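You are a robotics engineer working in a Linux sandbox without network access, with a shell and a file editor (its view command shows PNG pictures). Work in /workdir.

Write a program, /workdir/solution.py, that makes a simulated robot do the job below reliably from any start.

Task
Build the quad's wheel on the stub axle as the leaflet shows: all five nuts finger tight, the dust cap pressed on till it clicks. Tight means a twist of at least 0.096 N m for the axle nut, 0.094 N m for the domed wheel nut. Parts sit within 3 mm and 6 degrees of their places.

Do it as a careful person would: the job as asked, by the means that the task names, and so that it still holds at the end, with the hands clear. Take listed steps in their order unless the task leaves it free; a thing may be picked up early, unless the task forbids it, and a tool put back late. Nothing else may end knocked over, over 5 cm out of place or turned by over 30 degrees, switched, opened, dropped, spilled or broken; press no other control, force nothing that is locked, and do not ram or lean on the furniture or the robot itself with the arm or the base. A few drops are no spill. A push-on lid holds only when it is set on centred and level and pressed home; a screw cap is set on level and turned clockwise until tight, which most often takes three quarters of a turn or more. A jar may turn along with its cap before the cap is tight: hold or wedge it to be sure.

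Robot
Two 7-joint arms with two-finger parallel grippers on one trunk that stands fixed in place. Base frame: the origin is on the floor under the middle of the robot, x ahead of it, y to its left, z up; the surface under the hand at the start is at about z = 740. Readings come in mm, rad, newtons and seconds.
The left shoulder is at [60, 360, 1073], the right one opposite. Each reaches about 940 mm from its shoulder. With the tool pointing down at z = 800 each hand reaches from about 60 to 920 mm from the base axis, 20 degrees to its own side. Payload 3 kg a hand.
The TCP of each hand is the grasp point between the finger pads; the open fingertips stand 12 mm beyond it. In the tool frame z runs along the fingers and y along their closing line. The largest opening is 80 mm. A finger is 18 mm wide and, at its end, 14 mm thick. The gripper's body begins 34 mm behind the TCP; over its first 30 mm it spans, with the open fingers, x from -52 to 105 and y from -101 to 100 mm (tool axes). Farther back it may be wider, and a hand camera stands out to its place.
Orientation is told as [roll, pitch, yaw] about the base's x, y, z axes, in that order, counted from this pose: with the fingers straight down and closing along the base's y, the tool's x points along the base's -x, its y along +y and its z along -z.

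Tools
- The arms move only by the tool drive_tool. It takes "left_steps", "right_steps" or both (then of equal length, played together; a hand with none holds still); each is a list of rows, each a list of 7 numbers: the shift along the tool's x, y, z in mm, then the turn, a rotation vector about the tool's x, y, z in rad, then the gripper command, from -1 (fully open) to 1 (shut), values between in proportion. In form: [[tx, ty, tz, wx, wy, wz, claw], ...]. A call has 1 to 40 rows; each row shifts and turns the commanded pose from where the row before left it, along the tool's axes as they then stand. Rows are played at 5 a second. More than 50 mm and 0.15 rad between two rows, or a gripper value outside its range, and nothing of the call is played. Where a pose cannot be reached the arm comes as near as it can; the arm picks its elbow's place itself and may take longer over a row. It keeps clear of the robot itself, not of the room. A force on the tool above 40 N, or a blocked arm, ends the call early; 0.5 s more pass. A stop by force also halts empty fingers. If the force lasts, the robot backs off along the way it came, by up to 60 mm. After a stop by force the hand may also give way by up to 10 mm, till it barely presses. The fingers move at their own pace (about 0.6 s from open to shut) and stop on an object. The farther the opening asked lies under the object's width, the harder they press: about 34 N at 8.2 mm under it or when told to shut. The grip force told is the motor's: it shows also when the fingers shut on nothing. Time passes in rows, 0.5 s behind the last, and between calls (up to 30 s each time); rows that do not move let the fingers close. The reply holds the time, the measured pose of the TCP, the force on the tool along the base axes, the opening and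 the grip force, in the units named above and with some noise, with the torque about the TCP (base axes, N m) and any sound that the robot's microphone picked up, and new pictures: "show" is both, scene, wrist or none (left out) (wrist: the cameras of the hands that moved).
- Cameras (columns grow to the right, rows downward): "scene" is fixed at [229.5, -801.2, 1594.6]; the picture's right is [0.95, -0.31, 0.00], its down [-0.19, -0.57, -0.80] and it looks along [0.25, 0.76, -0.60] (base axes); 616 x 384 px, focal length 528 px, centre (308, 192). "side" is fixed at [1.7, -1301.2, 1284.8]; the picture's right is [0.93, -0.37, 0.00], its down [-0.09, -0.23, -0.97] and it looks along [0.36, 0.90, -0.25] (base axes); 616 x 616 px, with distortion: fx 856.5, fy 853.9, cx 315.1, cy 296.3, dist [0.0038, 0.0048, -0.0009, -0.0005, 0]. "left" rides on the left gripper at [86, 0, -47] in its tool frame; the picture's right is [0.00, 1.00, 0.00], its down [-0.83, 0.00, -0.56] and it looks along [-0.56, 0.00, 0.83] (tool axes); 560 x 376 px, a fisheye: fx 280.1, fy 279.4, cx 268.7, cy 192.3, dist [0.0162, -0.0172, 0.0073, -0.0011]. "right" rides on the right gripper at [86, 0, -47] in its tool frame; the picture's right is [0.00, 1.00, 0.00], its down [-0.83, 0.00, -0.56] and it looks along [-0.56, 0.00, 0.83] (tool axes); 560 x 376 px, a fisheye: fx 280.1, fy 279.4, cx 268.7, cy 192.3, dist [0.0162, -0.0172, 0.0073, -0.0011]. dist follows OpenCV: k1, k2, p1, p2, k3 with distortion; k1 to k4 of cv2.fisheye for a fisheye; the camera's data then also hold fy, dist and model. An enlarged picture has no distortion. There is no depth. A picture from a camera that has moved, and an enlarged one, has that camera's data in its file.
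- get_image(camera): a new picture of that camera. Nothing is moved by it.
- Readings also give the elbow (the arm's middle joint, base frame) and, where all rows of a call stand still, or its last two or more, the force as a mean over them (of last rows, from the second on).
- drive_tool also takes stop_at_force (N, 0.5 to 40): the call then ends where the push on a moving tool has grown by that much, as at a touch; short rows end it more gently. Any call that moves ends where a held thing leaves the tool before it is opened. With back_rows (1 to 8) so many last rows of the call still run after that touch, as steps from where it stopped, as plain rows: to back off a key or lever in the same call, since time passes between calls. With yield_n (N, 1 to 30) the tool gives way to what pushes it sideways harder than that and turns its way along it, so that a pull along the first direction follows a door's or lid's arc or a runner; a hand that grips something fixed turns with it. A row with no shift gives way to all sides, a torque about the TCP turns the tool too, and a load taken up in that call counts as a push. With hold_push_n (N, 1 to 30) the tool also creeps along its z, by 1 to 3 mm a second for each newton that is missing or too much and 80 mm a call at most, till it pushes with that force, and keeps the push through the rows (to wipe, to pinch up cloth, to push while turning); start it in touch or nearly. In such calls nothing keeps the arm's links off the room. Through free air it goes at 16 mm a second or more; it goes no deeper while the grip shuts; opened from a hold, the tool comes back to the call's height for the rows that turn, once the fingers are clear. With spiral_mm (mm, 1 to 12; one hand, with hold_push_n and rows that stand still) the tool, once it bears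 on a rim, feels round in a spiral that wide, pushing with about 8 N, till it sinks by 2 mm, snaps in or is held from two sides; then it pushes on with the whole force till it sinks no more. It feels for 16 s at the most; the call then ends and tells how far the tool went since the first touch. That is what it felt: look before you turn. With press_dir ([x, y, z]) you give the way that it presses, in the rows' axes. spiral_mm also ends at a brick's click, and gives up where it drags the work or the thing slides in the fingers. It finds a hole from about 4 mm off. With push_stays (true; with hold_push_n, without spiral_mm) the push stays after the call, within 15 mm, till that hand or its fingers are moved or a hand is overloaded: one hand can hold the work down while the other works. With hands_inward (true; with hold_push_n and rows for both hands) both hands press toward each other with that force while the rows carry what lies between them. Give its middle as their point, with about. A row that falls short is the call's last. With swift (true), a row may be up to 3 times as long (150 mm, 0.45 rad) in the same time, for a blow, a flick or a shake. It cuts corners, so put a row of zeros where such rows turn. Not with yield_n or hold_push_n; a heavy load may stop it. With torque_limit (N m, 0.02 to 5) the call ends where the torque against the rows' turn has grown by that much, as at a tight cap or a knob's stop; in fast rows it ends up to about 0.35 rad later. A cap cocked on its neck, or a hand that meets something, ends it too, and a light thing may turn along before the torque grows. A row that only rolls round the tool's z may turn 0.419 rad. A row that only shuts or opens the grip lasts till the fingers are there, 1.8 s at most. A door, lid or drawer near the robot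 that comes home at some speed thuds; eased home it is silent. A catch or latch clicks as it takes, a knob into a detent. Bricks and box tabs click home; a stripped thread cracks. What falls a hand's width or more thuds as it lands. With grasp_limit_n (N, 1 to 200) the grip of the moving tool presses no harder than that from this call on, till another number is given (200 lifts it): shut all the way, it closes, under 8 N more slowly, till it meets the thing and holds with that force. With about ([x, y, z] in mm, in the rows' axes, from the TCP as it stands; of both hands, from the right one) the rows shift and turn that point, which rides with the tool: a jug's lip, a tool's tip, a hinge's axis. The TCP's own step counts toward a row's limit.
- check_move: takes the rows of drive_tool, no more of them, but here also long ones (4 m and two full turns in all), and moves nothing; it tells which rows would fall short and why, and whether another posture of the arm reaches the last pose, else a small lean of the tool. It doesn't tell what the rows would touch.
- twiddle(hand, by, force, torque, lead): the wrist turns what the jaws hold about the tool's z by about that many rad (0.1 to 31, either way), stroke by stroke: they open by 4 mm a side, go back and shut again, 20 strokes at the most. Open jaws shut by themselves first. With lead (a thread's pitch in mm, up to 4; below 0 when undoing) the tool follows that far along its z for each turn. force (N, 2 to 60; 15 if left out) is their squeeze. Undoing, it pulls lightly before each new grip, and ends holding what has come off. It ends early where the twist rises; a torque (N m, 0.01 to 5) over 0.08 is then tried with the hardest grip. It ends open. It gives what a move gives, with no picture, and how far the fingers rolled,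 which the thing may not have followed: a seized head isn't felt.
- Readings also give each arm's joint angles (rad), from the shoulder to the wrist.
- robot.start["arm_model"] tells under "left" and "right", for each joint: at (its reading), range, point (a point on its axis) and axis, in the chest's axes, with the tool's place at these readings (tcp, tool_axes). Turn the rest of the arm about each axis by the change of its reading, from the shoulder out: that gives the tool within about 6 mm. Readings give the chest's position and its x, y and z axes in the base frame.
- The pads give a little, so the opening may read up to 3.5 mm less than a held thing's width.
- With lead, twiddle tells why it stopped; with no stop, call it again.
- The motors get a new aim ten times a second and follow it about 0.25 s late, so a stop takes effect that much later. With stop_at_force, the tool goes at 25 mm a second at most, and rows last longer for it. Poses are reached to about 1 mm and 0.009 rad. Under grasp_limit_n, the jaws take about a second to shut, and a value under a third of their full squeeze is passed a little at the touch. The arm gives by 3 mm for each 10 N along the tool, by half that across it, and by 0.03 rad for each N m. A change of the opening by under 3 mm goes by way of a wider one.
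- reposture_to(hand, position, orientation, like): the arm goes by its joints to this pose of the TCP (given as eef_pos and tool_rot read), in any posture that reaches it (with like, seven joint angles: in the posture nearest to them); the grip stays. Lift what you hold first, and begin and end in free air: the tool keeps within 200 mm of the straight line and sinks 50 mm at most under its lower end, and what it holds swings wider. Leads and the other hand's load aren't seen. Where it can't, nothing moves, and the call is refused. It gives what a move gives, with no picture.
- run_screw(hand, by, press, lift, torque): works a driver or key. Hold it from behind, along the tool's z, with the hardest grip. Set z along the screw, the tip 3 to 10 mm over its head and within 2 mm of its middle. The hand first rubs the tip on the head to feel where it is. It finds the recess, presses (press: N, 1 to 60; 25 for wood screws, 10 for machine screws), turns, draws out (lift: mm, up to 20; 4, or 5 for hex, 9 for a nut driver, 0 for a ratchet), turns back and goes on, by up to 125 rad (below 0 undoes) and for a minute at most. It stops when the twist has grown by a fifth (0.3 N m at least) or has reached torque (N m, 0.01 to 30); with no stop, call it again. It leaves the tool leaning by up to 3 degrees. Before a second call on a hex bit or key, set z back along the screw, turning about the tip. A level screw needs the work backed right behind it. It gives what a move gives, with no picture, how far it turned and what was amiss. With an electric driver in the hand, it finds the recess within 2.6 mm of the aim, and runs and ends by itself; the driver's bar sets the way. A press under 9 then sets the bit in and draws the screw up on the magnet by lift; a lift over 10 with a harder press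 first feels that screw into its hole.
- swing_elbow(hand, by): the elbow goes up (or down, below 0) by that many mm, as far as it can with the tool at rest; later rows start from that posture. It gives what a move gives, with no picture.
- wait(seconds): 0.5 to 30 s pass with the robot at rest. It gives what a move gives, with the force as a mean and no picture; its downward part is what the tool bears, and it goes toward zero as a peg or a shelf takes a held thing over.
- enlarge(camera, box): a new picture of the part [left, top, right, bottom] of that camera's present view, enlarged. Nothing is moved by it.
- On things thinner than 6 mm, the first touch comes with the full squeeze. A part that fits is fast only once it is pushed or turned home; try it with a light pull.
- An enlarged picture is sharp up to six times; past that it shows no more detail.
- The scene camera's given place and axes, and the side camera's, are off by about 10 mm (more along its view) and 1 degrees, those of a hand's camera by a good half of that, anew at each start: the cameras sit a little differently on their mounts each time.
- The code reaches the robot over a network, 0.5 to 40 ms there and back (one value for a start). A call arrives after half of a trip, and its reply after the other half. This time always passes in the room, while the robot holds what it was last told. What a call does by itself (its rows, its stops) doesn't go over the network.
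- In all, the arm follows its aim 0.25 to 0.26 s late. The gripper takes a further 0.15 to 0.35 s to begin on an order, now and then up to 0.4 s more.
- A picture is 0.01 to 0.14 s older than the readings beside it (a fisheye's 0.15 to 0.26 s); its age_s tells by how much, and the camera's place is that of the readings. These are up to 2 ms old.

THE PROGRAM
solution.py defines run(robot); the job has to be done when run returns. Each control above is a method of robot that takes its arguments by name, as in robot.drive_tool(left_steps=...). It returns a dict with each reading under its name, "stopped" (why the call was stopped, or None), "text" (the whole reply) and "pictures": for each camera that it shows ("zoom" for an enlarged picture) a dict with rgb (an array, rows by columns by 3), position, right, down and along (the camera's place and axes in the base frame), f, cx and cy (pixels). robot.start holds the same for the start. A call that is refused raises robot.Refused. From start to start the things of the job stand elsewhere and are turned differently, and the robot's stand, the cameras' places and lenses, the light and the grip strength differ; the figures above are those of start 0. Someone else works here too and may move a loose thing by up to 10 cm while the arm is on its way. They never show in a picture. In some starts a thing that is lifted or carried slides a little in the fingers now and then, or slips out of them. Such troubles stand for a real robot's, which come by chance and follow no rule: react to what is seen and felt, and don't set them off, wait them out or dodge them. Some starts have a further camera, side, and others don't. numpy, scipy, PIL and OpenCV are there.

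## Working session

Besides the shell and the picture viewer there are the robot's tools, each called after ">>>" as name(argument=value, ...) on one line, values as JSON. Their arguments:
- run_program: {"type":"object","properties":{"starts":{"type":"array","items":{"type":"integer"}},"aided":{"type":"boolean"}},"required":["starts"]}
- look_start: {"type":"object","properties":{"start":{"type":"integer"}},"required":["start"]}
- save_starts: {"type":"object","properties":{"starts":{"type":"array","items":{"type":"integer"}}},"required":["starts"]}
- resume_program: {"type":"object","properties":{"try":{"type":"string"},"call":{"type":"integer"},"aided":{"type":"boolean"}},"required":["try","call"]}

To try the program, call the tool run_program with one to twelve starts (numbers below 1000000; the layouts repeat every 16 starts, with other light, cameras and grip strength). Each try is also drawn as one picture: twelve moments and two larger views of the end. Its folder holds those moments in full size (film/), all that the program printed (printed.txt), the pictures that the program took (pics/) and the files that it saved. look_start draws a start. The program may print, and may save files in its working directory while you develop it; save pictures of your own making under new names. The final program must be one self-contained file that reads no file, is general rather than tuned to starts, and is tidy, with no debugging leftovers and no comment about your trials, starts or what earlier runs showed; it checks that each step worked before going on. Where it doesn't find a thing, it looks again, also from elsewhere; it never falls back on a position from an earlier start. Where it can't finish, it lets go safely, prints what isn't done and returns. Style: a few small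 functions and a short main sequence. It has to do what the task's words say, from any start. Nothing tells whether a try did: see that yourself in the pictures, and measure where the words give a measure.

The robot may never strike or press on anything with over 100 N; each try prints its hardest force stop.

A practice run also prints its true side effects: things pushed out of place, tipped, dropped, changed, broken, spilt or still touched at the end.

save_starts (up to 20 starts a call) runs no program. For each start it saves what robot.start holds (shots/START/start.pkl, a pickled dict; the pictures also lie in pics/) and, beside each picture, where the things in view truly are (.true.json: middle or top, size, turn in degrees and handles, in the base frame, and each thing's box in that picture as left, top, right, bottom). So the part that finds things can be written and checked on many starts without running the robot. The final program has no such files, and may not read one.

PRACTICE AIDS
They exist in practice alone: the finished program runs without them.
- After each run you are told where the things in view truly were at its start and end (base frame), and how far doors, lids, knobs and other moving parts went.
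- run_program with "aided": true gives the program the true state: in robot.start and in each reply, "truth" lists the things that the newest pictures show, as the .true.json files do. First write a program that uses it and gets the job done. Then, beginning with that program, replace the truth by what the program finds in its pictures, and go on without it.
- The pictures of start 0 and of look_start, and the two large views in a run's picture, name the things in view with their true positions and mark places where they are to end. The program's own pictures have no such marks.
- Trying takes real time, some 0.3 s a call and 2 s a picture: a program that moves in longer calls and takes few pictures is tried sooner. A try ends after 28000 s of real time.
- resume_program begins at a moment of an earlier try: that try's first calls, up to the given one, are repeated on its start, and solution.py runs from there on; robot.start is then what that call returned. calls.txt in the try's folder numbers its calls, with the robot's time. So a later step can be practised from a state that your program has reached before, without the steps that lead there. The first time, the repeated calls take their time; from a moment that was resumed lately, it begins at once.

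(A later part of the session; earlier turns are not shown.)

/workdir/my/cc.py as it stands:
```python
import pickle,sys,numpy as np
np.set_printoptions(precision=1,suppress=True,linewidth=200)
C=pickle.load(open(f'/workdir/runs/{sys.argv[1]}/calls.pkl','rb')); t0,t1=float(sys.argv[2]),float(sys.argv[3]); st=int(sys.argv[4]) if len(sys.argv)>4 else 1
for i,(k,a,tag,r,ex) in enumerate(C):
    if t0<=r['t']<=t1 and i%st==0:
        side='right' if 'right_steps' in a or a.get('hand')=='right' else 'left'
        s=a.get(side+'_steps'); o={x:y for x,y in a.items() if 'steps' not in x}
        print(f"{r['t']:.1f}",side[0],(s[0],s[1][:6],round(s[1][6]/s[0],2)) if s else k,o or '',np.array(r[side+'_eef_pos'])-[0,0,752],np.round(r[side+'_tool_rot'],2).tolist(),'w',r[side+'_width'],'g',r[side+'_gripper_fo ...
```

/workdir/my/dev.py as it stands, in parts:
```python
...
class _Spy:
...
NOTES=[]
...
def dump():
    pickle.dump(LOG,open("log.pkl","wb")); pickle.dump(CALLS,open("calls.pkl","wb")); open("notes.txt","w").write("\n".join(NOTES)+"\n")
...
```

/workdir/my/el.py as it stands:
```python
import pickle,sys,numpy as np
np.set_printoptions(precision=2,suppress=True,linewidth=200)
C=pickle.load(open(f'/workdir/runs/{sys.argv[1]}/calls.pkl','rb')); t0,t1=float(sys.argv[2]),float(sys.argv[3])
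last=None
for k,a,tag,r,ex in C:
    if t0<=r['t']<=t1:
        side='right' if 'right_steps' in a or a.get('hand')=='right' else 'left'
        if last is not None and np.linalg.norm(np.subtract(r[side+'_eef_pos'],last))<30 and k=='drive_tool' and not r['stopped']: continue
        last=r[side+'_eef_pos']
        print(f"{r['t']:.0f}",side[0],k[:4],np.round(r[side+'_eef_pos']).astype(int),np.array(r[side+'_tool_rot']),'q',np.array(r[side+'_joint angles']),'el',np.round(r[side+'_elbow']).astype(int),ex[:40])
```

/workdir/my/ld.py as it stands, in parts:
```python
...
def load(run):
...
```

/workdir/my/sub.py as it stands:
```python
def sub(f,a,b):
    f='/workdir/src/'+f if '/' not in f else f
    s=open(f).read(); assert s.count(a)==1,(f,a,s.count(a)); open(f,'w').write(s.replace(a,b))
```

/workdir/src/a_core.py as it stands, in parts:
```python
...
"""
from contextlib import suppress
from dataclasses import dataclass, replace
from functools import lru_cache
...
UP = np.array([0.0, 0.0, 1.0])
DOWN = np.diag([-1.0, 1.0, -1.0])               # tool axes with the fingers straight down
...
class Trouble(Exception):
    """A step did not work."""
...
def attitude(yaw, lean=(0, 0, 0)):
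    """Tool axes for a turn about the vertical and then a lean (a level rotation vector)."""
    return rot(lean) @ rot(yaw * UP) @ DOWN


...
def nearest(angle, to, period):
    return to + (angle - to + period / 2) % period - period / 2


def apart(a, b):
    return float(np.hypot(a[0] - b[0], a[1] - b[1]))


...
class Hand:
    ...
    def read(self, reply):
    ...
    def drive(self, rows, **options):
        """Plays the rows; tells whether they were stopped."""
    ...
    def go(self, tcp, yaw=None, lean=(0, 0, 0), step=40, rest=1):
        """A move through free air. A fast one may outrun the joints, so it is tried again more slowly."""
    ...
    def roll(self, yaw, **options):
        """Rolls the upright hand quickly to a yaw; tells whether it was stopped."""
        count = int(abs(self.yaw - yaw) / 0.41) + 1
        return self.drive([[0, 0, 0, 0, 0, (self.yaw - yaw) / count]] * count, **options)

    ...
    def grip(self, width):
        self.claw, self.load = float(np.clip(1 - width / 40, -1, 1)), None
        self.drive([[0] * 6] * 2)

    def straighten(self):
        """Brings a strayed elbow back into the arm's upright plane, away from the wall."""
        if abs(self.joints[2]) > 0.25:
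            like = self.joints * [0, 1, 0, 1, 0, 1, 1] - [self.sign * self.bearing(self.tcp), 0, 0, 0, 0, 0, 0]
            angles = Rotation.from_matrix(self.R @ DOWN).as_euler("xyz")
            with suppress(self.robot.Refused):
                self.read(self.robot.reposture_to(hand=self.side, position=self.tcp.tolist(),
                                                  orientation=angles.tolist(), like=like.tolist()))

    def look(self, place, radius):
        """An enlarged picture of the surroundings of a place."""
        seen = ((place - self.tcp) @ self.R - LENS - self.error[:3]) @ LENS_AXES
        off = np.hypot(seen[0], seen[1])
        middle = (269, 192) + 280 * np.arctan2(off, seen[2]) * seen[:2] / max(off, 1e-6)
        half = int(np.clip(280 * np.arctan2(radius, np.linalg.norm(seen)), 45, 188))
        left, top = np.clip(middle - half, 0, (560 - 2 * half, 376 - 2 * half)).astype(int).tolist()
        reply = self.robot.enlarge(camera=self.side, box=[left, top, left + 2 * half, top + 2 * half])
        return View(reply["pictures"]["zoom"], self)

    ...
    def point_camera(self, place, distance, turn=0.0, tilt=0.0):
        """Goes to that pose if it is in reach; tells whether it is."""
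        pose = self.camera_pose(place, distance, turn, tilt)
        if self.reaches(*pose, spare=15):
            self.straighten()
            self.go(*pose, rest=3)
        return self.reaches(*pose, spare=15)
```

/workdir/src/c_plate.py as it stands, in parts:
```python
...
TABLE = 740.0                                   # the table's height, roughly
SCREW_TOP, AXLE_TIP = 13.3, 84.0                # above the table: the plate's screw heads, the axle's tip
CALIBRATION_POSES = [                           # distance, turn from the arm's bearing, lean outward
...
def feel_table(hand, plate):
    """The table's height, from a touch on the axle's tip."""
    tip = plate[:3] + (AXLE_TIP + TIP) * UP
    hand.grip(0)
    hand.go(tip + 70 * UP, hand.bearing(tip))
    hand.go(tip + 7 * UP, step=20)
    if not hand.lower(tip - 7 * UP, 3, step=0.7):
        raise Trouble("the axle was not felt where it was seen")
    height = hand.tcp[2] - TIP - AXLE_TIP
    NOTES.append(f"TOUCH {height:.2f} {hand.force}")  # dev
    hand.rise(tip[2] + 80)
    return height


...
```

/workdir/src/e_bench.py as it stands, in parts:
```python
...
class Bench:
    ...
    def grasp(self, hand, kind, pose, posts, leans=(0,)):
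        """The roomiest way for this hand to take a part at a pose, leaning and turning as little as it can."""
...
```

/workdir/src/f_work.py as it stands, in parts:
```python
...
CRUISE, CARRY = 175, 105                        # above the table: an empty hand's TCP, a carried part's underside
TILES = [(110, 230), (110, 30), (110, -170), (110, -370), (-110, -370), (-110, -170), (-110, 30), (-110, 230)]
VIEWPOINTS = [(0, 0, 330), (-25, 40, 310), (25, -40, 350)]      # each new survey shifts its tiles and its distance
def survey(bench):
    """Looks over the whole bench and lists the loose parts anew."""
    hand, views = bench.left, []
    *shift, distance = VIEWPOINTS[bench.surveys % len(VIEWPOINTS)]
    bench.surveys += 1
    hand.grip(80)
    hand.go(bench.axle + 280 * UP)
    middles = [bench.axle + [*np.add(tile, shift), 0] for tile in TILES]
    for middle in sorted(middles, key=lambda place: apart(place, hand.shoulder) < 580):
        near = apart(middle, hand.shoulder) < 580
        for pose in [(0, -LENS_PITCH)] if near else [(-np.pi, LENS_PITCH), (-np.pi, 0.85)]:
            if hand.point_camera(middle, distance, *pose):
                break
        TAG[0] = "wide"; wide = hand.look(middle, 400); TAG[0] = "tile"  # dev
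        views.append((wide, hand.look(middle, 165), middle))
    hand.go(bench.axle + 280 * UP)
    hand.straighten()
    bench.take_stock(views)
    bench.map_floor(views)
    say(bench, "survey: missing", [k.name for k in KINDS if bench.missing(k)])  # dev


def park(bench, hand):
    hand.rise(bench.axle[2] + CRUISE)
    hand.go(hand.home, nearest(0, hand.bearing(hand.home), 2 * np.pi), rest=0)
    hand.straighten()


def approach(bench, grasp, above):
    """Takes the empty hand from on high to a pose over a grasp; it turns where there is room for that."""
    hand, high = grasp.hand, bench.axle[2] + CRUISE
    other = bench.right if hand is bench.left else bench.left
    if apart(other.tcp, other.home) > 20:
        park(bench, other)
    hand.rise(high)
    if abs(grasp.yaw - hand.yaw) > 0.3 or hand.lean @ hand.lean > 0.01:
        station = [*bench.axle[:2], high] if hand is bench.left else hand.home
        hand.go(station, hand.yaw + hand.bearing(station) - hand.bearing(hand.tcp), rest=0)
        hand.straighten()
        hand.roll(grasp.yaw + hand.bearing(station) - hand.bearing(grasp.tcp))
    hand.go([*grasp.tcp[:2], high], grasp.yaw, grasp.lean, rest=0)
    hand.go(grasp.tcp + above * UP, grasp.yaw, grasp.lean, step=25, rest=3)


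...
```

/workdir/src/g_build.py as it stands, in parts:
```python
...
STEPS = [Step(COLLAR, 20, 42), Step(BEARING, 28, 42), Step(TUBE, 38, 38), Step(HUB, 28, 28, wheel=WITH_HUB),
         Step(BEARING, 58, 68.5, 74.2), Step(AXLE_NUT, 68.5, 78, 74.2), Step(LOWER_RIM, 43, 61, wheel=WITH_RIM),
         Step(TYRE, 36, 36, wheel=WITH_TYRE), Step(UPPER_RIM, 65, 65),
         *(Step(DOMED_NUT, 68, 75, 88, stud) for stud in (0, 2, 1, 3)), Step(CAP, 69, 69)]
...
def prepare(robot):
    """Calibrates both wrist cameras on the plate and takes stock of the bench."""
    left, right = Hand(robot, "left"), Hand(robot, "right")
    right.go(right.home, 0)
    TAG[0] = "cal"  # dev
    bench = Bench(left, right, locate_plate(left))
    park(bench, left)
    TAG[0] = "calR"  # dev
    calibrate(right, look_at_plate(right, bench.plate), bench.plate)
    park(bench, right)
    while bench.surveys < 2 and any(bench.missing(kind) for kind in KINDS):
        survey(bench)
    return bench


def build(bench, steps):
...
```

```bash
cd /workdir; for s in 2 3 8 13; do cat runs/023_start$s/notes.txt; done; python3 my/el.py 023_start2 25 60; python3 my/cc.py 023_start2 36 60 | cut -c1-330;  python3 my/cc.py 023_start8 38 60 | cut -c1-330
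```

```text
CAL left [  2.62  -2.73  -0.2    9.12   0.91   2.22   1.31   1.08 637.98 245.18 739.75   1.57] 9 35 35.0 0.26
TOUCH 740.40 [ 0.1 -0.2  0.8]
CAL left [  2.77  -2.82  -0.55   8.46   1.17   3.05   0.91   0.68 638.01 245.12 740.4    1.57] 9 35 35.0 0.39
CAL left [  2.05  -5.55  -2.29   7.37   1.67   2.25   1.29  -0.24 688.27 195.4  740.07   1.57] 9 35 35.0 0.35
TOUCH 740.30 [-0.1  0.2  0.2]
CAL left [  2.08  -5.59  -2.45   7.22   1.79   2.05   1.18  -0.35 688.27 195.39 740.3    1.57] 9 35 35.0 0.37
CAL left [ -3.06   3.48   5.52   8.6  -11.08   7.06  -0.34   0.48 737.83 244.78 739.92   1.57] 7 27 27.0 0.16
TOUCH 740.30 [0.2 1.1 0. ]
CAL left [ -2.93   3.47   5.22   8.16 -11.07   7.49  -0.47   0.68 737.7  244.77 740.3    1.57] 7 27 27.0 0.17
CAL left [  0.57  -2.25   0.28   1.42  -3.06   9.94   0.18   0.04 687.83 195.3  740.06   1.57] 9 35 35.0 0.25
TOUCH 740.20 [-0.7 -0.3 -0.6]
CAL left [  0.6   -2.27   0.2    1.3   -3.01  10.26   0.09  -0.04 687.84 195.28 740.2    1.57] 9 35 35.0 0.26
25 l driv [689 280 906] [-0.3   0.02 -1.7 ] q [ 0.21  0.62 -0.09  1.57  0.03  1.26 -1.59] el [ 306  315 1283] 
28 l driv [662 311 977] [ 0.16  0.12 -2.38] q [ 0.07  0.19  0.01  2.14  0.03  0.61 -2.34] el [ 201  349 1367] 
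31 l driv [610 253 906] [0.02 0.5  2.99] q [ 0.12  0.23  0.04  2.48 -0.21 -0.07 -2.94] el [ 210  339 1365] 
41 l driv [638 245 843] [-0.   -0.   -0.19] q [ 0.66  0.52 -0.46  2.06  0.38  0.64 -0.26] el [ 261  253 1311] 
45 l driv [638 245 836] [-0.   -0.   -0.19] q [ 0.65  0.53 -0.46  2.06  0.39  0.63 -0.26] el [ 262  252 1306] stopped in row 13 (left hand): the force
46 l driv [637 244 915] [-0.   -0.   -0.19] q [ 0.7   0.37 -0.53  2.06  0.27  0.77 -0.18] el [ 227  275 1341] 
49 l driv [ 470  350 1020] [ 0.01  0.   -0.09] q [ 0.64 -0.43 -0.61  2.58 -0.31  0.95  0.18] el [  30  440 1388] the left forearm leant on something, up 
50 l driv [ 469  350 1020] [ 0.01  0.   -0.09] q [ 0.64 -0.43 -0.6   2.58 -0.31  0.95  0.18] el [  31  439 1390] the left forearm leant on something, up 
39.9 l (27, [-1.61, 17.67, 8.02, 0.32, 0.01, -3.1], 1.0)  [639.2 245.2 153.5] [-0.0, -0.0, -0.19] w 0.0 g 17.0 F [0.1, 0.7, -0.8] T 0.02 
41.4 l (5, [1.23, -0.17, 62.75, -0.0, 0.0, -0.0], 1.0)  [638.2 245.2  90.8] [-0.0, -0.0, -0.19] w 0.0 g 17.3 F [-0.9, -0.6, -0.4] T -0.02 
44.6 l (21, [0.11, -0.01, 14.05, -0.0, 0.0, -0.0], 1.0) {'stop_at_force': 3} [638.  245.   84.4] [-0.0, -0.0, -0.19] w 0.0 g 17.5 F [0.1, -0.2, 0.8] T -0.01 stopped in row 13 (left hand): the force on the tool changed by as much as was asked; the commanded pose now l
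45.7 l (3, [-0.08, -0.16, -79.35, 0.0, -0.0, -0.0], 1.0)  [637.2 244.5 163.3] [-0.0, -0.0, -0.19] w 0.0 g 17.6 F [0.2, -0.1, -0.3] T -0.01 
47.1 l (1, [-0.0, -0.0, -0.1, 0.0, -0.0, -0.0], 1.0)  [637.4 244.6 163.7] [-0.0, -0.0, -0.19] w 0.0 g 16.8 F [0.2, -0.9, 0.0] T 0.03 
49.1 l (10, [293.96, 144.44, -174.6, -0.0, 0.0, -0.19], 1.0)  [469.5 349.6 268.4] [0.01, 0.0, -0.09] w 0.0 g 17.7 F [-0.9, 0.4, -0.2] T -0.01 the left forearm leant on something, up to 148 N | hardest press of base, trunk or arm so far: 78 N | stops so
49.9 l (12, [112.65, 65.52, -69.27, 0.01, 0.0, -0.09], 1.0)  [468.6 349.6 268.1] [0.01, 0.0, -0.09] w 0.0 g 17.6 F [0.7, 0.0, -0.9] T 0.0 the left forearm leant on something, up to 37 N | hardest press of base, trunk or arm so far: 78 N | stops so 
38.3 l (21, [0.06, -0.31, 14.07, 0.0, -0.0, 0.0], 1.0) {'stop_at_force': 3} [737.9 245.3  84.3] [0.01, 0.0, -0.17] w 0.0 g 21.5 F [0.2, 1.1, 0.0] T 0.03 stopped in row 13 (left hand): the force on the tool changed by as much as was asked; the commanded pose now l
39.4 l (3, [0.32, 0.48, -79.62, 0.0, -0.0, -0.0], 1.0)  [738.4 246.3 163.5] [-0.0, -0.0, -0.17] w 0.0 g 20.7 F [0.3, -0.8, -0.5] T -0.01 
40.6 l (1, [0.0, 0.0, 0.0, 0.0, -0.0, -0.0], 1.0)  [738.5 246.3 163.8] [-0.0, -0.0, -0.17] w 0.0 g 20.9 F [-0.4, -0.2, 0.6] T -0.01 
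43.3 l (12, [391.99, 138.22, -174.97, -0.0, 0.0, -0.17], 1.0)  [437.7 381.1 300.5] [0.0, -0.0, -0.04] w 12.2 g 2.2 F [0.2, 0.6, 0.7] T 0.01 the left forearm leant on something, up to 58 N | stops so far: 1, the hardest at 40 N | stopped in row 11 (le
45.0 l (8, [78.51, 37.14, -37.59, -0.0, 0.0, -0.04], 1.0)  [435.3 381.2 300.4] [0.0, 0.0, -0.04] w 0.1 g 0.0 F [0.3, 0.1, -0.6] T 0.02 the left forearm leant on something, up to 60 N | hardest press of base, trunk or arm so far: 57 N | stops so 
```

View /workdir/runs/023_start2/film.png

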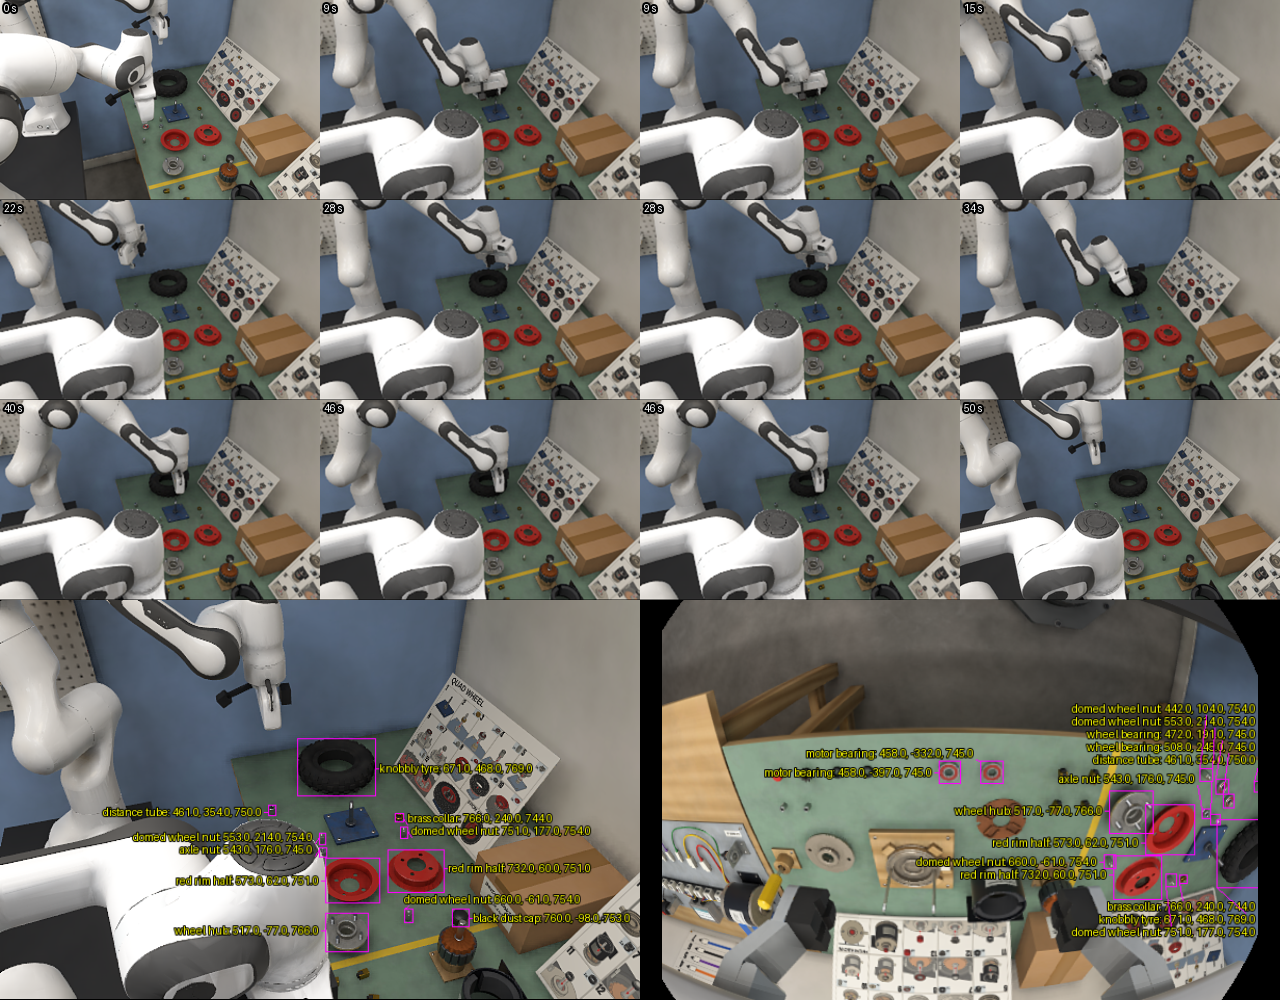

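```bash
cd /workdir; python3 - <<'E'
import pickle,glob
for f in sorted(glob.glob('/workdir/runs/*/calls.pkl')):
    try: C=pickle.load(open(f,'rb'))
    except Exception as e: continue
    for c in C:
        if len(c)==5 and 'leant' in c[4]: r=c[3]; print(f[14:-10],r['t'],r['left_eef_pos'],r['left_joint angles'],r['left_elbow'],c[4][:70]); break
E
python3 - <<'E'
import pickle
s=pickle.load(open('/workdir/shots/2/start.pkl','rb')); print(s['arm_model']['left'])
E
```

```text
022_start13 70.9 [723.5, 321.1, 998.5] [-0.878, 0.524, 1.025, 1.944, -0.791, 0.693, -1.148] [239.8, 464.6, 1324.2] the left forearm leant on something, up to 10 N | stops so far: 1 | st
022_start3 72.2 [721.3, 320.2, 999.9] [-0.887, 0.522, 1.038, 1.944, -0.784, 0.71, -1.133] [239.7, 466.0, 1325.4] the left forearm leant on something, up to 19 N | stops so far: 1 | st
023_start13 49.3 [416.8, 380.1, 1056.9] [0.377, -0.644, -0.414, 2.67, -0.271, 1.08, 0.117] [-47.2, 437.7, 1373.0] the left forearm leant on something, up to 62 N | hardest press of bas
023_start2 49.1 [469.5, 349.6, 1020.4] [0.642, -0.429, -0.606, 2.578, -0.309, 0.946, 0.18] [30.2, 440.5, 1387.6] the left forearm leant on something, up to 148 N | hardest press of ba
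023_start3 50.1 [420.8, 377.4, 1056.0] [0.394, -0.625, -0.422, 2.66, -0.271, 1.073, 0.124] [-39.4, 438.8, 1372.1] the left forearm leant on something, up to 56 N | stops so far: 1 | st
023_start8 43.3 [437.7, 381.1, 1052.5] [0.555, -0.604, -0.578, 2.615, -0.36, 1.077, 0.199] [-22.6, 463.7, 1372.7] the left forearm leant on something, up to 58 N | stops so far: 1, the
{'at': [-0.01361, -0.11188, 0.01641, 2.08061, 0.00192, 1.17269, 0.00209], 'range': [[-2.86234, 2.86234], [-1.72788, 1.72788], [-2.86234, 2.86234], [0.10472, 3.03687], [-2.86234, 2.86234], [-0.57596, 3.12414], [-3.64774, 2.07694]], 'point': [[60.0, 360.0, 0.0], [60.0, 360.0, 0.0], [24.7, 359.5, 314.0], [106.7, 359.3, 323.2], [492.7, 358.4, 250.5], [492.7, 358.4, 250.5], [580.7, 358.2, 143.5]], 'axis': [[0.0, 0.0, -1.0], [-0.0135, 0.9999, 0.0], [0.1116, 0.0015, -0.9937], [0.0027, 1.0, 0.0018], [-0.9218, 0.0018, 0.3876], [0.002, 1.0, 0.0], [-0.0001, 0.0, 1.0]], 'slides': [False, False, False, False, False, False, False], 'tcp': [580.7, 358.2, 43.5], 'tool_axes': [[-1.0, -0.0001, -0.0001], [-0.0001, 1.0, 0.0], [0.0001, 0.0, -1.0]]}
```

```bash
cd /workdir; cat my/mont.py; ls runs/023_start2/film; python3 - <<'E'
import cv2,glob,numpy as np,sys
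sys.path.insert(0,'my')
fs=[f for s in (0,2,3,8) for f in glob.glob(f'shots/{s}/pics/000_side.png')]+[f'shots/{s}/pics/000_scene.png' for s in (2,3)]
print(fs)
ims=[cv2.resize(cv2.imread(f),(616,616)) if 'side' in f else cv2.copyMakeBorder(cv2.imread(f),0,232,0,0,0) for f in fs[:2]+fs[-2:]]
cv2.imwrite('my/m1.png',np.vstack([np.hstack(ims[:2]),np.hstack(ims[2:4])[:384]]))
E
```

```text
import sys, cv2, numpy as np
def mont(files, out, cols=3, scale=1.0, labels=None):
    ims=[cv2.imread(f) if isinstance(f,str) else f for f in files]
    h=max(i.shape[0] for i in ims); w=max(i.shape[1] for i in ims)
    rows=(len(ims)+cols-1)//cols
    M=np.zeros((rows*h,cols*w,3),np.uint8)
    for k,i in enumerate(ims):
        r,c=divmod(k,cols); M[r*h:r*h+i.shape[0],c*w:c*w+i.shape[1]]=i
        lab = labels[k] if labels else (files[k].split('/')[-1][:-4] if isinstance(files[k],str) else str(k))
        cv2.putText(M,str(lab),(c*w+4,r*h+16),0,0.55,(0,255,255),1,cv2.LINE_AA)
    if scale!=1: M=cv2.resize(M,None,fx=scale,fy=scale,interpolation=cv2.INTER_AREA)
    cv2.imwrite(out,M)
if __name__=='__main__':
    mont(sys.argv[4:], sys.argv[1], int(sys.argv[2]), float(sys.argv[3]))
00_0s.png
01_9s.png
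02_9s.png
03_15s.png
04_22s.png
05_28s.png
06_28s.png
07_34s.png
08_40s.png
09_46s.png
10_46s.png
11_50s.png
['shots/0/pics/000_side.png', 'shots/2/pics/000_side.png', 'shots/3/pics/000_side.png', 'shots/8/pics/000_side.png', 'shots/2/pics/000_scene.png', 'shots/3/pics/000_scene.png']
```

View /workdir/my/m1.png

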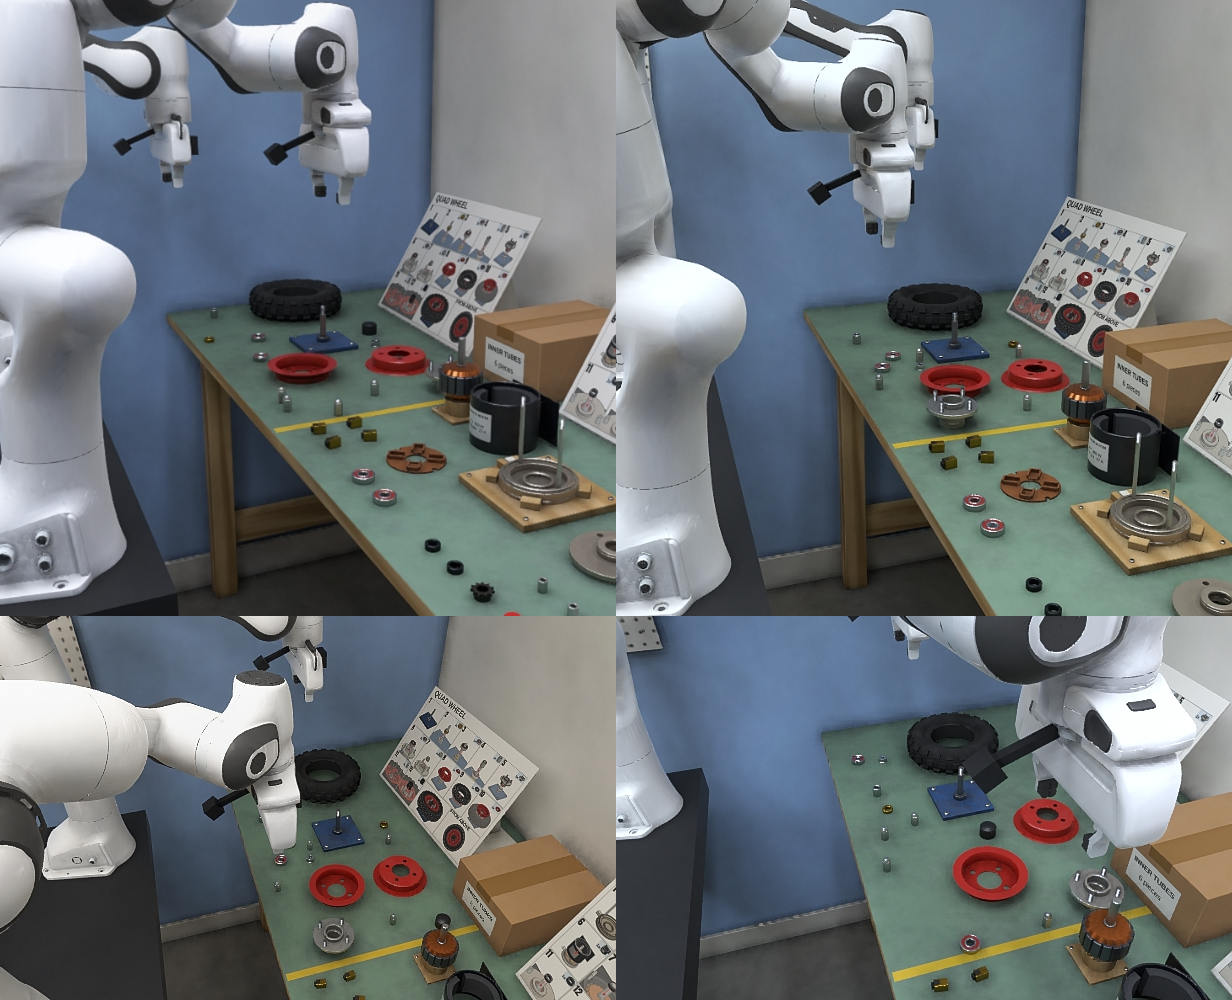

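```bash
cd /workdir; cat > my/elb.py <<'E'
import pickle,sys,numpy as np
for run in sys.argv[1:]:
    C=[c for c in pickle.load(open(f'/workdir/runs/{run}/calls.pkl','rb')) if len(c)==5]
    t=np.array([c[3]['t'] for c in C]); e=np.array([c[3]['left_elbow'] for c in C]); q=np.array([c[3]['left_joint angles'] for c in C])
    print(run,'max elbow y',e[:,1].max(),'at',t[e[:,1].argmax()],'x',e[e[:,1].argmax(),0],'q3 range',q[:,2].min(),q[:,2].max(),'leant' if any('leant' in c[4] for c in C) else '', 'repostures',sum(c[0]=='reposture_to' for c in C))
    if len(sys.argv)<5:
      print('  ',' '.join(f"{a:.0f}:{q[(t>=a)&(t<a+60),2].min():.1f}/{q[(t>=a)&(t<a+60),2].max():.1f}" for a in np.arange(t[0]//60*60,t[-1],60) if ((t>=a)&(t<a+60)).any()))
      print('  ',[(round(C[i][3]['t']-C[i-1][3]['t'],1),q[i-1,2],q[i,2]) for i in range(1,len(C)) if C[i][0]=='reposture_to'][:8])
E
python3 my/elb.py 021_start0 022_start2 022_start8
```

```text
021_start0 max elbow y 449.7 at 1215.6 x 283.2 q3 range -0.372 0.761  repostures 1
   780:0.2/0.6 840:-0.3/0.4 900:-0.3/0.7 960:-0.3/0.7 1020:-0.2/0.7 1080:-0.2/0.7 1140:-0.2/0.8 1200:-0.2/0.8 1260:-0.2/0.4 1320:-0.4/0.6 1380:-0.3/0.6 1440:-0.3/0.2 1500:0.0/0.2
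   [(1.1, np.float64(0.312), np.float64(0.066))]
022_start2 max elbow y 477.0 at 73.9 x 204.0 q3 range -0.236 1.08  repostures 2
   0:-0.2/0.3 60:0.0/1.1 120:0.0/0.2 180:0.0/0.2 240:-0.1/0.2 300:-0.0/0.4 360:0.1/0.3 420:-0.1/0.4 480:0.1/0.2 540:0.1/0.8 600:0.3/0.4 660:-0.2/0.4 720:-0.2/-0.2
   [(1.4, np.float64(0.407), np.float64(0.017)), (1.2, np.float64(0.353), np.float64(0.08))]
022_start8 max elbow y 493.8 at 64.5 x 267.4 q3 range -0.279 0.97  repostures 3
   0:-0.1/0.4 60:0.0/1.0 120:0.0/0.5 180:0.2/0.4 240:0.2/0.4 300:-0.1/0.5 360:-0.1/1.0 420:-0.3/0.3
   [(1.4, np.float64(0.431), np.float64(0.019)), (1.2, np.float64(0.438), np.float64(0.143)), (2.5, np.float64(0.763), np.float64(0.133))]
```

```bash
cd /workdir; python3 - <<'E'
import sys; sys.path.insert(0,'my')
from sub import sub
s=open('src/a_core.py').read(); i=s.index("    def straighten("); j=s.index("    def look(")
s=s[:i]+'''    def swing(self, tcp, yaw, lean=(0, 0, 0), tuck=0.0):
        """Moves the empty hand on high by its joints, so that the elbow ends upright or tucked in, off the wall."""
        bearing = self.sign * self.bearing(tcp)
        like = [tuck - bearing, 0, -tuck, self.joints[3], 0.8 * tuck, self.joints[5], self.sign * yaw - bearing - tuck / 2]
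        angles = Rotation.from_matrix(attitude(yaw, lean) @ DOWN).as_euler("xyz")
        try:
            reply = self.robot.reposture_to(hand=self.side, position=[*map(float, tcp)], orientation=angles.tolist(),
                                            like=[*map(float, like)])
        except self.robot.Refused as refusal:
            NOTES.append(f"REFUSED {refusal} {tcp} {yaw} {lean}")  # dev
            return self.go(tcp, yaw, lean, step=25)
        if self.read(reply)["stopped"]:
            raise Trouble(f"the {self.side} arm was stopped on its way")

'''+s[j:]
open('src/a_core.py','w').write(s)
sub('a_core.py','''            self.straighten()
            self.go(*pose, rest=3)
''','''            self.swing(*pose)
            self.drive([[0] * 6] * 2)
''')
sub('c_plate.py',"hand.go(tip + 70 * UP, hand.bearing(tip))","hand.swing(tip + 70 * UP, hand.bearing(tip))")
sub('c_plate.py',"SCREW_TOP, AXLE_TIP = 13.3, 84.0 ","SCREW_TOP, AXLE_TIP = 13.3, 84.3 ")
sub('f_work.py','''    hand.grip(80)
    hand.go(bench.axle + 280 * UP)
''','''    hand.grip(80)
    hand.swing(bench.axle + 280 * UP, hand.bearing(bench.axle))
''')
sub('f_work.py','''    hand.go(bench.axle + 280 * UP)
    hand.straighten()
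''','''    hand.swing(bench.axle + 280 * UP, hand.bearing(bench.axle), tuck=TUCK)
''')
sub('f_work.py','''    hand.go(hand.home, nearest(0, hand.bearing(hand.home), 2 * np.pi), rest=0)
    hand.straighten()
''','''    hand.swing(hand.home, 0)
''')
sub('f_work.py','''    if abs(grasp.yaw - hand.yaw) > 0.3 or hand.lean @ hand.lean > 0.01:
        station = [*bench.axle[:2], high] if hand is bench.left else hand.home
        hand.go(station, hand.yaw + hand.bearing(station) - hand.bearing(hand.tcp), rest=0)
        hand.straighten()
        hand.roll(grasp.yaw + hand.bearing(station) - hand.bearing(grasp.tcp))
''','''    station, wrist = bench.axle + CRUISE * UP if hand is bench.left else hand.home, grasp.yaw - hand.bearing(grasp.tcp)
    if apart(hand.tcp, station) > 80 and apart(hand.tcp, hand.home) > 20:
        hand.go(station, hand.yaw + hand.bearing(station) - hand.bearing(hand.tcp), rest=0)
    hand.swing(station, hand.bearing(station) + wrist, tuck=(TUCK + 0.15 * wrist) * (hand is bench.left))
''')
sub('f_work.py','TILES = [','TUCK = 0.35                                     # a clockwise roll swings the left elbow out, so it starts tucked in\nTILES = [')
sub('f_work.py','''    hand, views = bench.left, []
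    *shift''','''    hand, views = bench.left, []
    if apart(bench.right.tcp, bench.right.home) > 20:
        park(bench, bench.right)
    *shift''')
sub('g_build.py',"right.go(right.home, 0)","right.swing(right.home, 0)")
sub('a_core.py',"from contextlib import suppress\n","from contextlib import suppress\n")
E
cat > my/t12.py <<'E'
def run(robot):
    robot=_Spy(robot)
    try:
        b=prepare(robot); build(b,STEPS[:1]); park(b,b.left)
    finally: dump(); print("t",robot.t)
E
sh mk.sh my/t12.py
```

```text
(no output)
```

>>> run_program(starts=[1,6,9,12])

```text
start 1: the program ran to its end; ended at 213 s after 159 calls; force stops 0; side effects: none; picture: runs/024_start1/film.png
truly, at the start (base frame, mm): 
truly, at the end (base frame, mm): 
t 213.2

start 6: the program ran to its end; ended at 166 s after 115 calls; force stops 0; side effects: none; picture: runs/024_start6/film.png
truly, at the start (base frame, mm): 
truly, at the end (base frame, mm): 
t 165.7

start 9: the program ran to its end; ended at 208 s after 145 calls; force stops 0; side effects: none; picture: runs/024_start9/film.png
truly, at the start (base frame, mm): 
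truly, at the end (base frame, mm): 
t 207.8

start 12: the program crashed; ended at 186 s after 141 calls; force stops 1, the hardest at 44 N; side effects: none; picture: runs/024_start12/film.png
truly, at the start (base frame, mm): 
truly, at the end (base frame, mm): 
t 185.8
Traceback (most recent call last):
  File "solution.py", line 1100, in attempt
    return action(tries > 0)
  File "solution.py", line 1132, in <lambda>
    attempt(bench, lambda again: fit_part(bench, step, again))
                                 ~~~~~~~~^^^^^^^^^^^^^^^^^^^^
  File "solution.py", line 1082, in fit_part
    bring(bench, step) if pose is None else take_on_wheel(bench, step, pose)
    ~~~~~^^^^^^^^^^^^^
  File "solution.py", line 961, in bring
    fetch(bench, kind)
    ~~~~~^^^^^^^^^^^^^
  File "solution.py", line 842, in fetch
    return take(bench, part, grasp)
  File "solution.py", line 772, in take
    close_on(kind, pose, grasp)
    ~~~~~~~~^^^^^^^^^^^^^^^^^^^
  File "solution.py", line 755, in close_on
    raise Trouble(f"the fingers missed the {kind.name}")
<run_path>.Trouble: the fingers missed the brass collar

During handling of the above exception, another exception occurred:

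Traceback (most recent call last):
  File "solution.py", line 1186, in run
    b=prepare(robot); build(b,STEPS[:1]); park(b,b.left)
                      ~~~~~^^^^^^^^^^^^^
  File "solution.py", line 1132, in build
    attempt(bench, lambda again: fit_part(bench, step, again))
    ~~~~~~~^^^^^^^^^^^^^^^^^^^^^^^^^^^^^^^^^^^^^^^^^^^^^^^^^^^
  File "solution.py", line 1106, in attempt
    survey(bench)
    ~~~~~~^^^^^^^
  File "solution.py", line 715, in survey
    if hand.point_camera(middle, distance, *pose):
       ~~~~~~~~~~~~~~~~~^^^^^^^^^^^^^^^^^^^^^^^^^
  File "solution.py", line 216, in point_camera
    self.swing(*pose)
    ~~~~~~~~~~^^^^^^^
  File "solution.py", line 195, in swing
    raise Trouble(f"the {self.side} arm was stopped on its way")
<run_path>.Trouble: the left arm was stopped on its way
```

```bash
cd /workdir; for s in 1 6 9 12; do cut -c1-200 runs/024_start$s/notes.txt; done; python3 my/elb.py 024_start{1,6,9,12}; python3 my/cc.py 024_start12 140 190 | cut -c1-300 | tail -32
```

```text
CAL left [ -9.44   3.7   10.24   6.49  -8.81   1.17   0.28   0.85 537.77 245.25 739.97   1.57] 6 23 23.0 0.34
TOUCH 740.00 [ 0.2  0.4 -0.8]
CAL left [ -9.48   3.7   10.19   6.73  -8.8    1.32   0.22   1.12 537.73 245.24 740.     1.57] 6 23 23.0 0.35
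CAL right [  3.22   5.46  -6.38   0.21  11.27  -6.19   0.22   0.76 537.73 245.24 740.     1.57] 7 26 26.0 0.23
103 survey: missing []
130 hover brass collar left [385.05 250.12] [-0.43  0.06] 0.95 gap 27.5 lean 0.0 []
148 TROUBLE the brass collar slipped out of the fingers stopped in row 3 (left hand): the held thing left the tool; the commanded pose is now the measured one [536.  245.4 857.8]
182 survey: missing ['brass collar']
206 inspect brass collar [ 0.24  0.14 -0.59] 0.59 []
210 inspect brass collar [ 0.21  0.11 -0.2 ] 0.59 []
CAL left [ -2.07   3.45  -1.11   6.73 -13.45  14.4    0.06  -0.48 738.06 295.11 739.65   1.57] 8 31 31.0 0.24
TOUCH 739.90 [-0.8 -0.3 -0.4]
CAL left [ -2.05   3.34  -1.29   6.66 -13.17  14.57  -0.04  -0.65 738.06 295.1  739.9    1.57] 8 31 31.0 0.26
CAL right [  2.72   1.96   2.56  10.5    0.47   2.64   0.97  -0.89 738.06 295.1  739.9    1.57] 3 11 11.0 0.40
98 survey: missing []
126 hover brass collar left [737.23 153.34] [-0.21  0.07] 0.98 gap 16.5 lean 0.0 []
139 held brass collar [0.06 0.01 0.  ] 0.0 0.84 w 20.7 [737.95 295.47 104.2 ] []
148   peck [-0.52 -0.36 20.5 ] [ 2.  -0.5 -0.9]
155 sunk [-0.08  0.25 -1.4 ] [-0.3 -0.4  0.1]
161 inspect brass collar [ 0.18  0.01 -0.28] 0.57 []
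CAL left [ -0.69   5.73  -9.63   2.36   0.19  -1.85   2.25   0.06 738.02 245.19 740.15   1.57] 8 31 31.0 0.20
TOUCH 740.00 [-0.9 -0.7  0.1]
CAL left [ -0.71   5.81  -9.53   2.44  -0.02  -1.91   2.44   0.1  738.03 245.22 740.     1.57] 8 31 31.0 0.20
CAL right [ -0.62  -2.03  -1.73  -5.37   6.77  -0.65   2.05  -0.39 738.03 245.22 740.     1.57] 4 15 15.0 0.16
105 survey: missing []
134 hover brass collar left [891.82 251.79] [-0.26 -0.3 ] 0.95 gap 11.9 lean 0.38 []
168 hover brass collar left [570.59 164.99] [ 0.23 -0.07] 0.95 gap 13.8 lean 0.0 []
184 held brass collar [ 0.11  0.3  -0.  ] 0.0 0.83 w 20.5 [738.29 244.8  105.1 ] []
197 sunk [ 0.16 -0.02  0.3 ] [ 0.3  0.  -1.4]
203 inspect brass collar [-0.05 -0.2   0.04] 0.61 []
CAL left [  1.18  -2.88   5.33  -2.53   0.59   4.8    0.58   0.08 587.8  295.29 740.15   1.57] 8 32 32.0 0.19
TOUCH 739.90 [-0.5 -0.3 -0.3]
CAL left [  1.14  -2.83   5.49  -2.34   0.41   5.44   0.76   0.21 587.79 295.32 739.9    1.57] 8 32 32.0 0.22
CAL right [ -0.6    1.9    6.31  19.25  -0.99   9.35   0.63  -0.49 587.79 295.32 739.9    1.57] 5 19 19.0 0.35
108 survey: missing []
136 hover brass collar left [418.9  368.71] [0.21 0.39] 0.98 gap 28.5 lean 0.0 []
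width 0.1
151 TROUBLE the fingers missed the brass collar  [419.  369.1 753.4]
024_start1 max elbow y 411.8 at 156.2 x 151.9 q3 range -0.087 0.501  repostures 40
024_start6 max elbow y 478.3 at 71.4 x 270.6 q3 range -0.857 0.789  repostures 28
024_start9 max elbow y 465.8 at 79.0 x 274.8 q3 range -0.86 0.785  repostures 30
024_start12 max elbow y 456.6 at 161.3 x 179.8 q3 range -1.065 0.908  repostures 38
140.3 l (4, [0.32, -0.07, 14.5, 0.0, 0.0, 0.0], 0.15) {'stop_at_force': 5} [418.3 368.8   1.5] [0.0, -0.0, -0.26] w 33.7 g 0.1 F [1.2, 0.2, -0.6] T 0.01 
141.3 l (2, [-0.39, 0.04, 0.07, 0.0, 0.0, 0.0], 0.15)  [419.1 368.2   1.5] [-0.0, 0.01, -0.26] w 33.7 g 0.1 F [0.0, 0.8, 0.1] T 0.01 
142.2 l (2, [0.21, 0.29, 0.07, -0.0, -0.01, 0.0], 0.15)  [419.  368.2   1.6] [0.0, -0.0, -0.26] w 33.7 g 0.0 F [-0.4, -0.1, 0.2] T -0.01 
143.1 l (2, [0.15, 0.3, 0.13, 0.0, 0.0, 0.0], 0.15)  [418.7 369.4   0.8] [0.0, 0.0, -0.26] w 33.7 g 0.1 F [-0.1, -0.2, 0.2] T 0.01 
144.0 l (2, [-0.24, -0.4, -0.39, 0.0, -0.0, 0.0], 0.15)  [418.9 369.4   1.8] [0.0, -0.0, -0.27] w 33.7 g 0.0 F [0.3, -0.2, -0.4] T 0.01 
144.9 l (2, [-0.12, -0.43, 0.26, -0.0, 0.0, -0.01], 0.15)  [419.1 368.    1.9] [-0.01, 0.0, -0.26] w 33.7 g 0.2 F [0.8, -0.3, 0.0] T 0.01 
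145.9 l (2, [0.25, 0.41, 0.32, -0.01, 0.0, 0.0], 0.15)  [419.  369.2   1.2] [0.0, 0.0, -0.26] w 33.7 g 0.0 F [-0.4, 0.3, -0.2] T 0.03 
146.8 l (2, [-0.02, -0.33, -0.13, 0.0, -0.0, 0.0], 0.15)  [419.  369.2   1.2] [0.0, 0.0, -0.26] w 33.7 g 0.0 F [-0.1, 1.0, 0.0] T 0.0 
147.7 l (2, [-0.02, -0.33, -0.13, 0.0, -0.0, 0.0], 0.15)  [419.  369.1   1.4] [0.0, -0.0, -0.26] w 33.7 g 0.1 F [0.5, -0.5, -0.2] T -0.01 
149.0 l (2, [0.0, 0.0, 0.0, 0.0, 0.0, 0.0], 1.0)  [419.  369.1   1.4] [0.0, -0.0, -0.26] w 0.1 g 30.1 F [0.1, 0.2, -0.2] T 0.02 
150.6 l (2, [0.0, 0.0, 0.0, 0.0, 0.0, 0.0], 0.15)  [419.  369.1   1.4] [0.0, -0.0, -0.26] w 34.0 g 0.1 F [0.0, 0.4, -0.9] T 0.0 
153.3 l (11, [-0.48, -0.0, -161.5, 0.0, -0.0, -0.0], 0.15)  [417.9 368.3 162.2] [0.0, -0.0, -0.26] w 34.0 g 0.0 F [-0.2, 0.5, -1.1] T -0.01 
154.0 r (1, [0.0, 0.0, 0.0, 0.0, -0.0, 0.0], -1.0)  [ 330.  -399.9  338. ] [0.0, 0.0, 0.0] w 79.9 g 0.1 F [0.3, 0.3, 0.3] T 0.01 
155.5 l (2, [0.0, 0.0, 0.0, 0.0, 0.0, 0.0], -1.0)  [417.9 368.3 162. ] [0.0, -0.0, -0.26] w 79.8 g 0.0 F [0.5, 0.2, 0.1] T -0.01 
157.4 l reposture_to {'hand': 'left', 'position': [587.7918063987473, 295.3191906535468, 1019.9000000000001], 'orientation': [0.0, 0.0, -0.12191894953771336], 'like': [0.12191894953771339, 0.0, -0.0, 2.836, 0.0, 0.606, 0.0]} [587.8 295.7 267.7] [0.0, 0.0, -0.13] w 79.8 g 0.0 F [0.2, 0.7, -0.3] T 0.0
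161.3 l reposture_to {'hand': 'left', 'position': [630.4591367635663, 551.1377162449226, 962.6326201775487], 'orientation': [-2.220446049250313e-16, 0.5979999999999999, -2.81834221105835], 'like': [-0.3232504425314435, 0.0, -0.0, 2.196, 0.0, 0.937, -3.141592653589793]} [630.7 551.7 210. ] [-0.0, 0.6
162.2 l (2, [0.0, 0.0, 0.0, 0.0, 0.0, 0.0], -1.0)  [630.4 551.4 210.5] [-0.0, 0.6, -2.82] w 79.8 g 0.1 F [-0.4, -0.3, 0.7] T 0.0 
164.5 l reposture_to {'hand': 'left', 'position': [628.148564848668, 364.9317390499881, 962.6326201775487], 'orientation': [2.220446049250313e-16, 0.5979999999999999, -3.132914030294698], 'like': [-0.008678623295095179, 0.0, -0.0, 2.318, 0.0, 0.033, -3.141592653589793]} [627.9 365.1 211.1] [-0.0, 0.
165.4 l (2, [0.0, 0.0, 0.0, 0.0, 0.0, 0.0], -1.0)  [628.1 365.2 210.7] [-0.0, 0.6, -3.13] w 79.8 g 0.1 F [0.9, 0.1, -0.5] T 0.01 
167.5 l reposture_to {'hand': 'left', 'position': [630.2418897080917, 178.83487504103178, 962.6326201775488], 'orientation': [2.220446049250313e-16, 0.5980000000000003, 2.834029206393117], 'like': [0.30756344719667666, 0.0, -0.0, 2.512, 0.0, -0.082, -3.141592653589793]} [629.9 180.2 210.4] [-0.0, 0.
169.1 l (2, [0.0, 0.0, 0.0, 0.0, 0.0, 0.0], -1.0)  [630.2 178.9 210.3] [-0.0, 0.6, 2.83] w 79.8 g 0.0 F [0.0, -0.4, 0.6] T -0.02 
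170.5 l reposture_to {'hand': 'left', 'position': [635.2563834664448, -10.509314561541295, 962.6326201775488], 'orientation': [2.220446049250313e-16, 0.5980000000000003, 2.569471742219121], 'like': [0.5721209113706723, 0.0, -0.0, 2.402, 0.0, -0.04, -3.141592653589793]} [635.4  -9.9 210.5] [0.0, 0.6,
171.4 l (2, [0.0, 0.0, 0.0, 0.0, 0.0, 0.0], -1.0)  [635.3 -10.6 210.4] [0.0, 0.6, 2.57] w 79.8 g 0.1 F [-0.2, -0.1, -0.2] T 0.0 
176.3 l reposture_to {'hand': 'left', 'position': [484.28874318217146, -66.32116503511168, 962.6326201775488], 'orientation': [-5.551115123125783e-17, 0.5979999999999999, -0.7876696998055546], 'like': [0.7876696998055546, 0.0, -0.0, 2.094, 0.0, 0.068, 0.0]} [483.6 -66.4 211.1] [-0.0, 0.6, -0.79] w 7
177.2 l (2, [0.0, 0.0, 0.0, 0.0, 0.0, 0.0], -1.0)  [483.7 -66.3 210.9] [-0.0, 0.6, -0.79] w 79.8 g 0.1 F [-0.1, -0.7, 0.0] T -0.01 
179.0 l reposture_to {'hand': 'left', 'position': [492.79506746795346, 145.49727756038706, 962.6326201775488], 'orientation': [0.0, 0.5979999999999999, -0.4600470984964351], 'like': [0.4600470984964351, 0.0, -0.0, 1.328, 0.0, 1.738, 0.0]} [492.7 145.9 210.7] [-0.0, 0.6, -0.46] w 79.8 g 0.1 F [0.2, -
179.9 l (2, [0.0, 0.0, 0.0, 0.0, 0.0, 0.0], -1.0)  [492.5 145.4 210.5] [-0.0, 0.6, -0.46] w 79.8 g 0.1 F [-0.5, -0.4, -0.2] T -0.03 
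182.4 l reposture_to {'hand': 'left', 'position': [497.43263825077656, 365.923563388449, 962.6326201775488], 'orientation': [0.0, 0.5979999999999999, 0.013537736376915918], 'like': [-0.013537736376915964, 0.0, -0.0, 1.927, 0.0, 1.517, -4.683753385137379e-17]} [498.  365.2 210.8] [0.0, 0.59, 0.01] w 
184.0 l (2, [0.0, 0.0, 0.0, 0.0, 0.0, 0.0], -1.0)  [497.6 365.9 210.7] [0.0, 0.59, 0.01] w 79.8 g 0.0 F [0.6, 0.2, 0.4] T -0.01 
185.8 l reposture_to {'hand': 'left', 'position': [492.35959104705466, 585.9967038712675, 962.6326201775488], 'orientation': [5.551115123125783e-17, 0.5980000000000003, 0.4815515828075897], 'like': [-0.4815515828075896, 0.0, -0.0, 2.108, 0.0, 1.457, 1.1102230246251565e-16]} [494.3 571.5 206.4] [0.08
```

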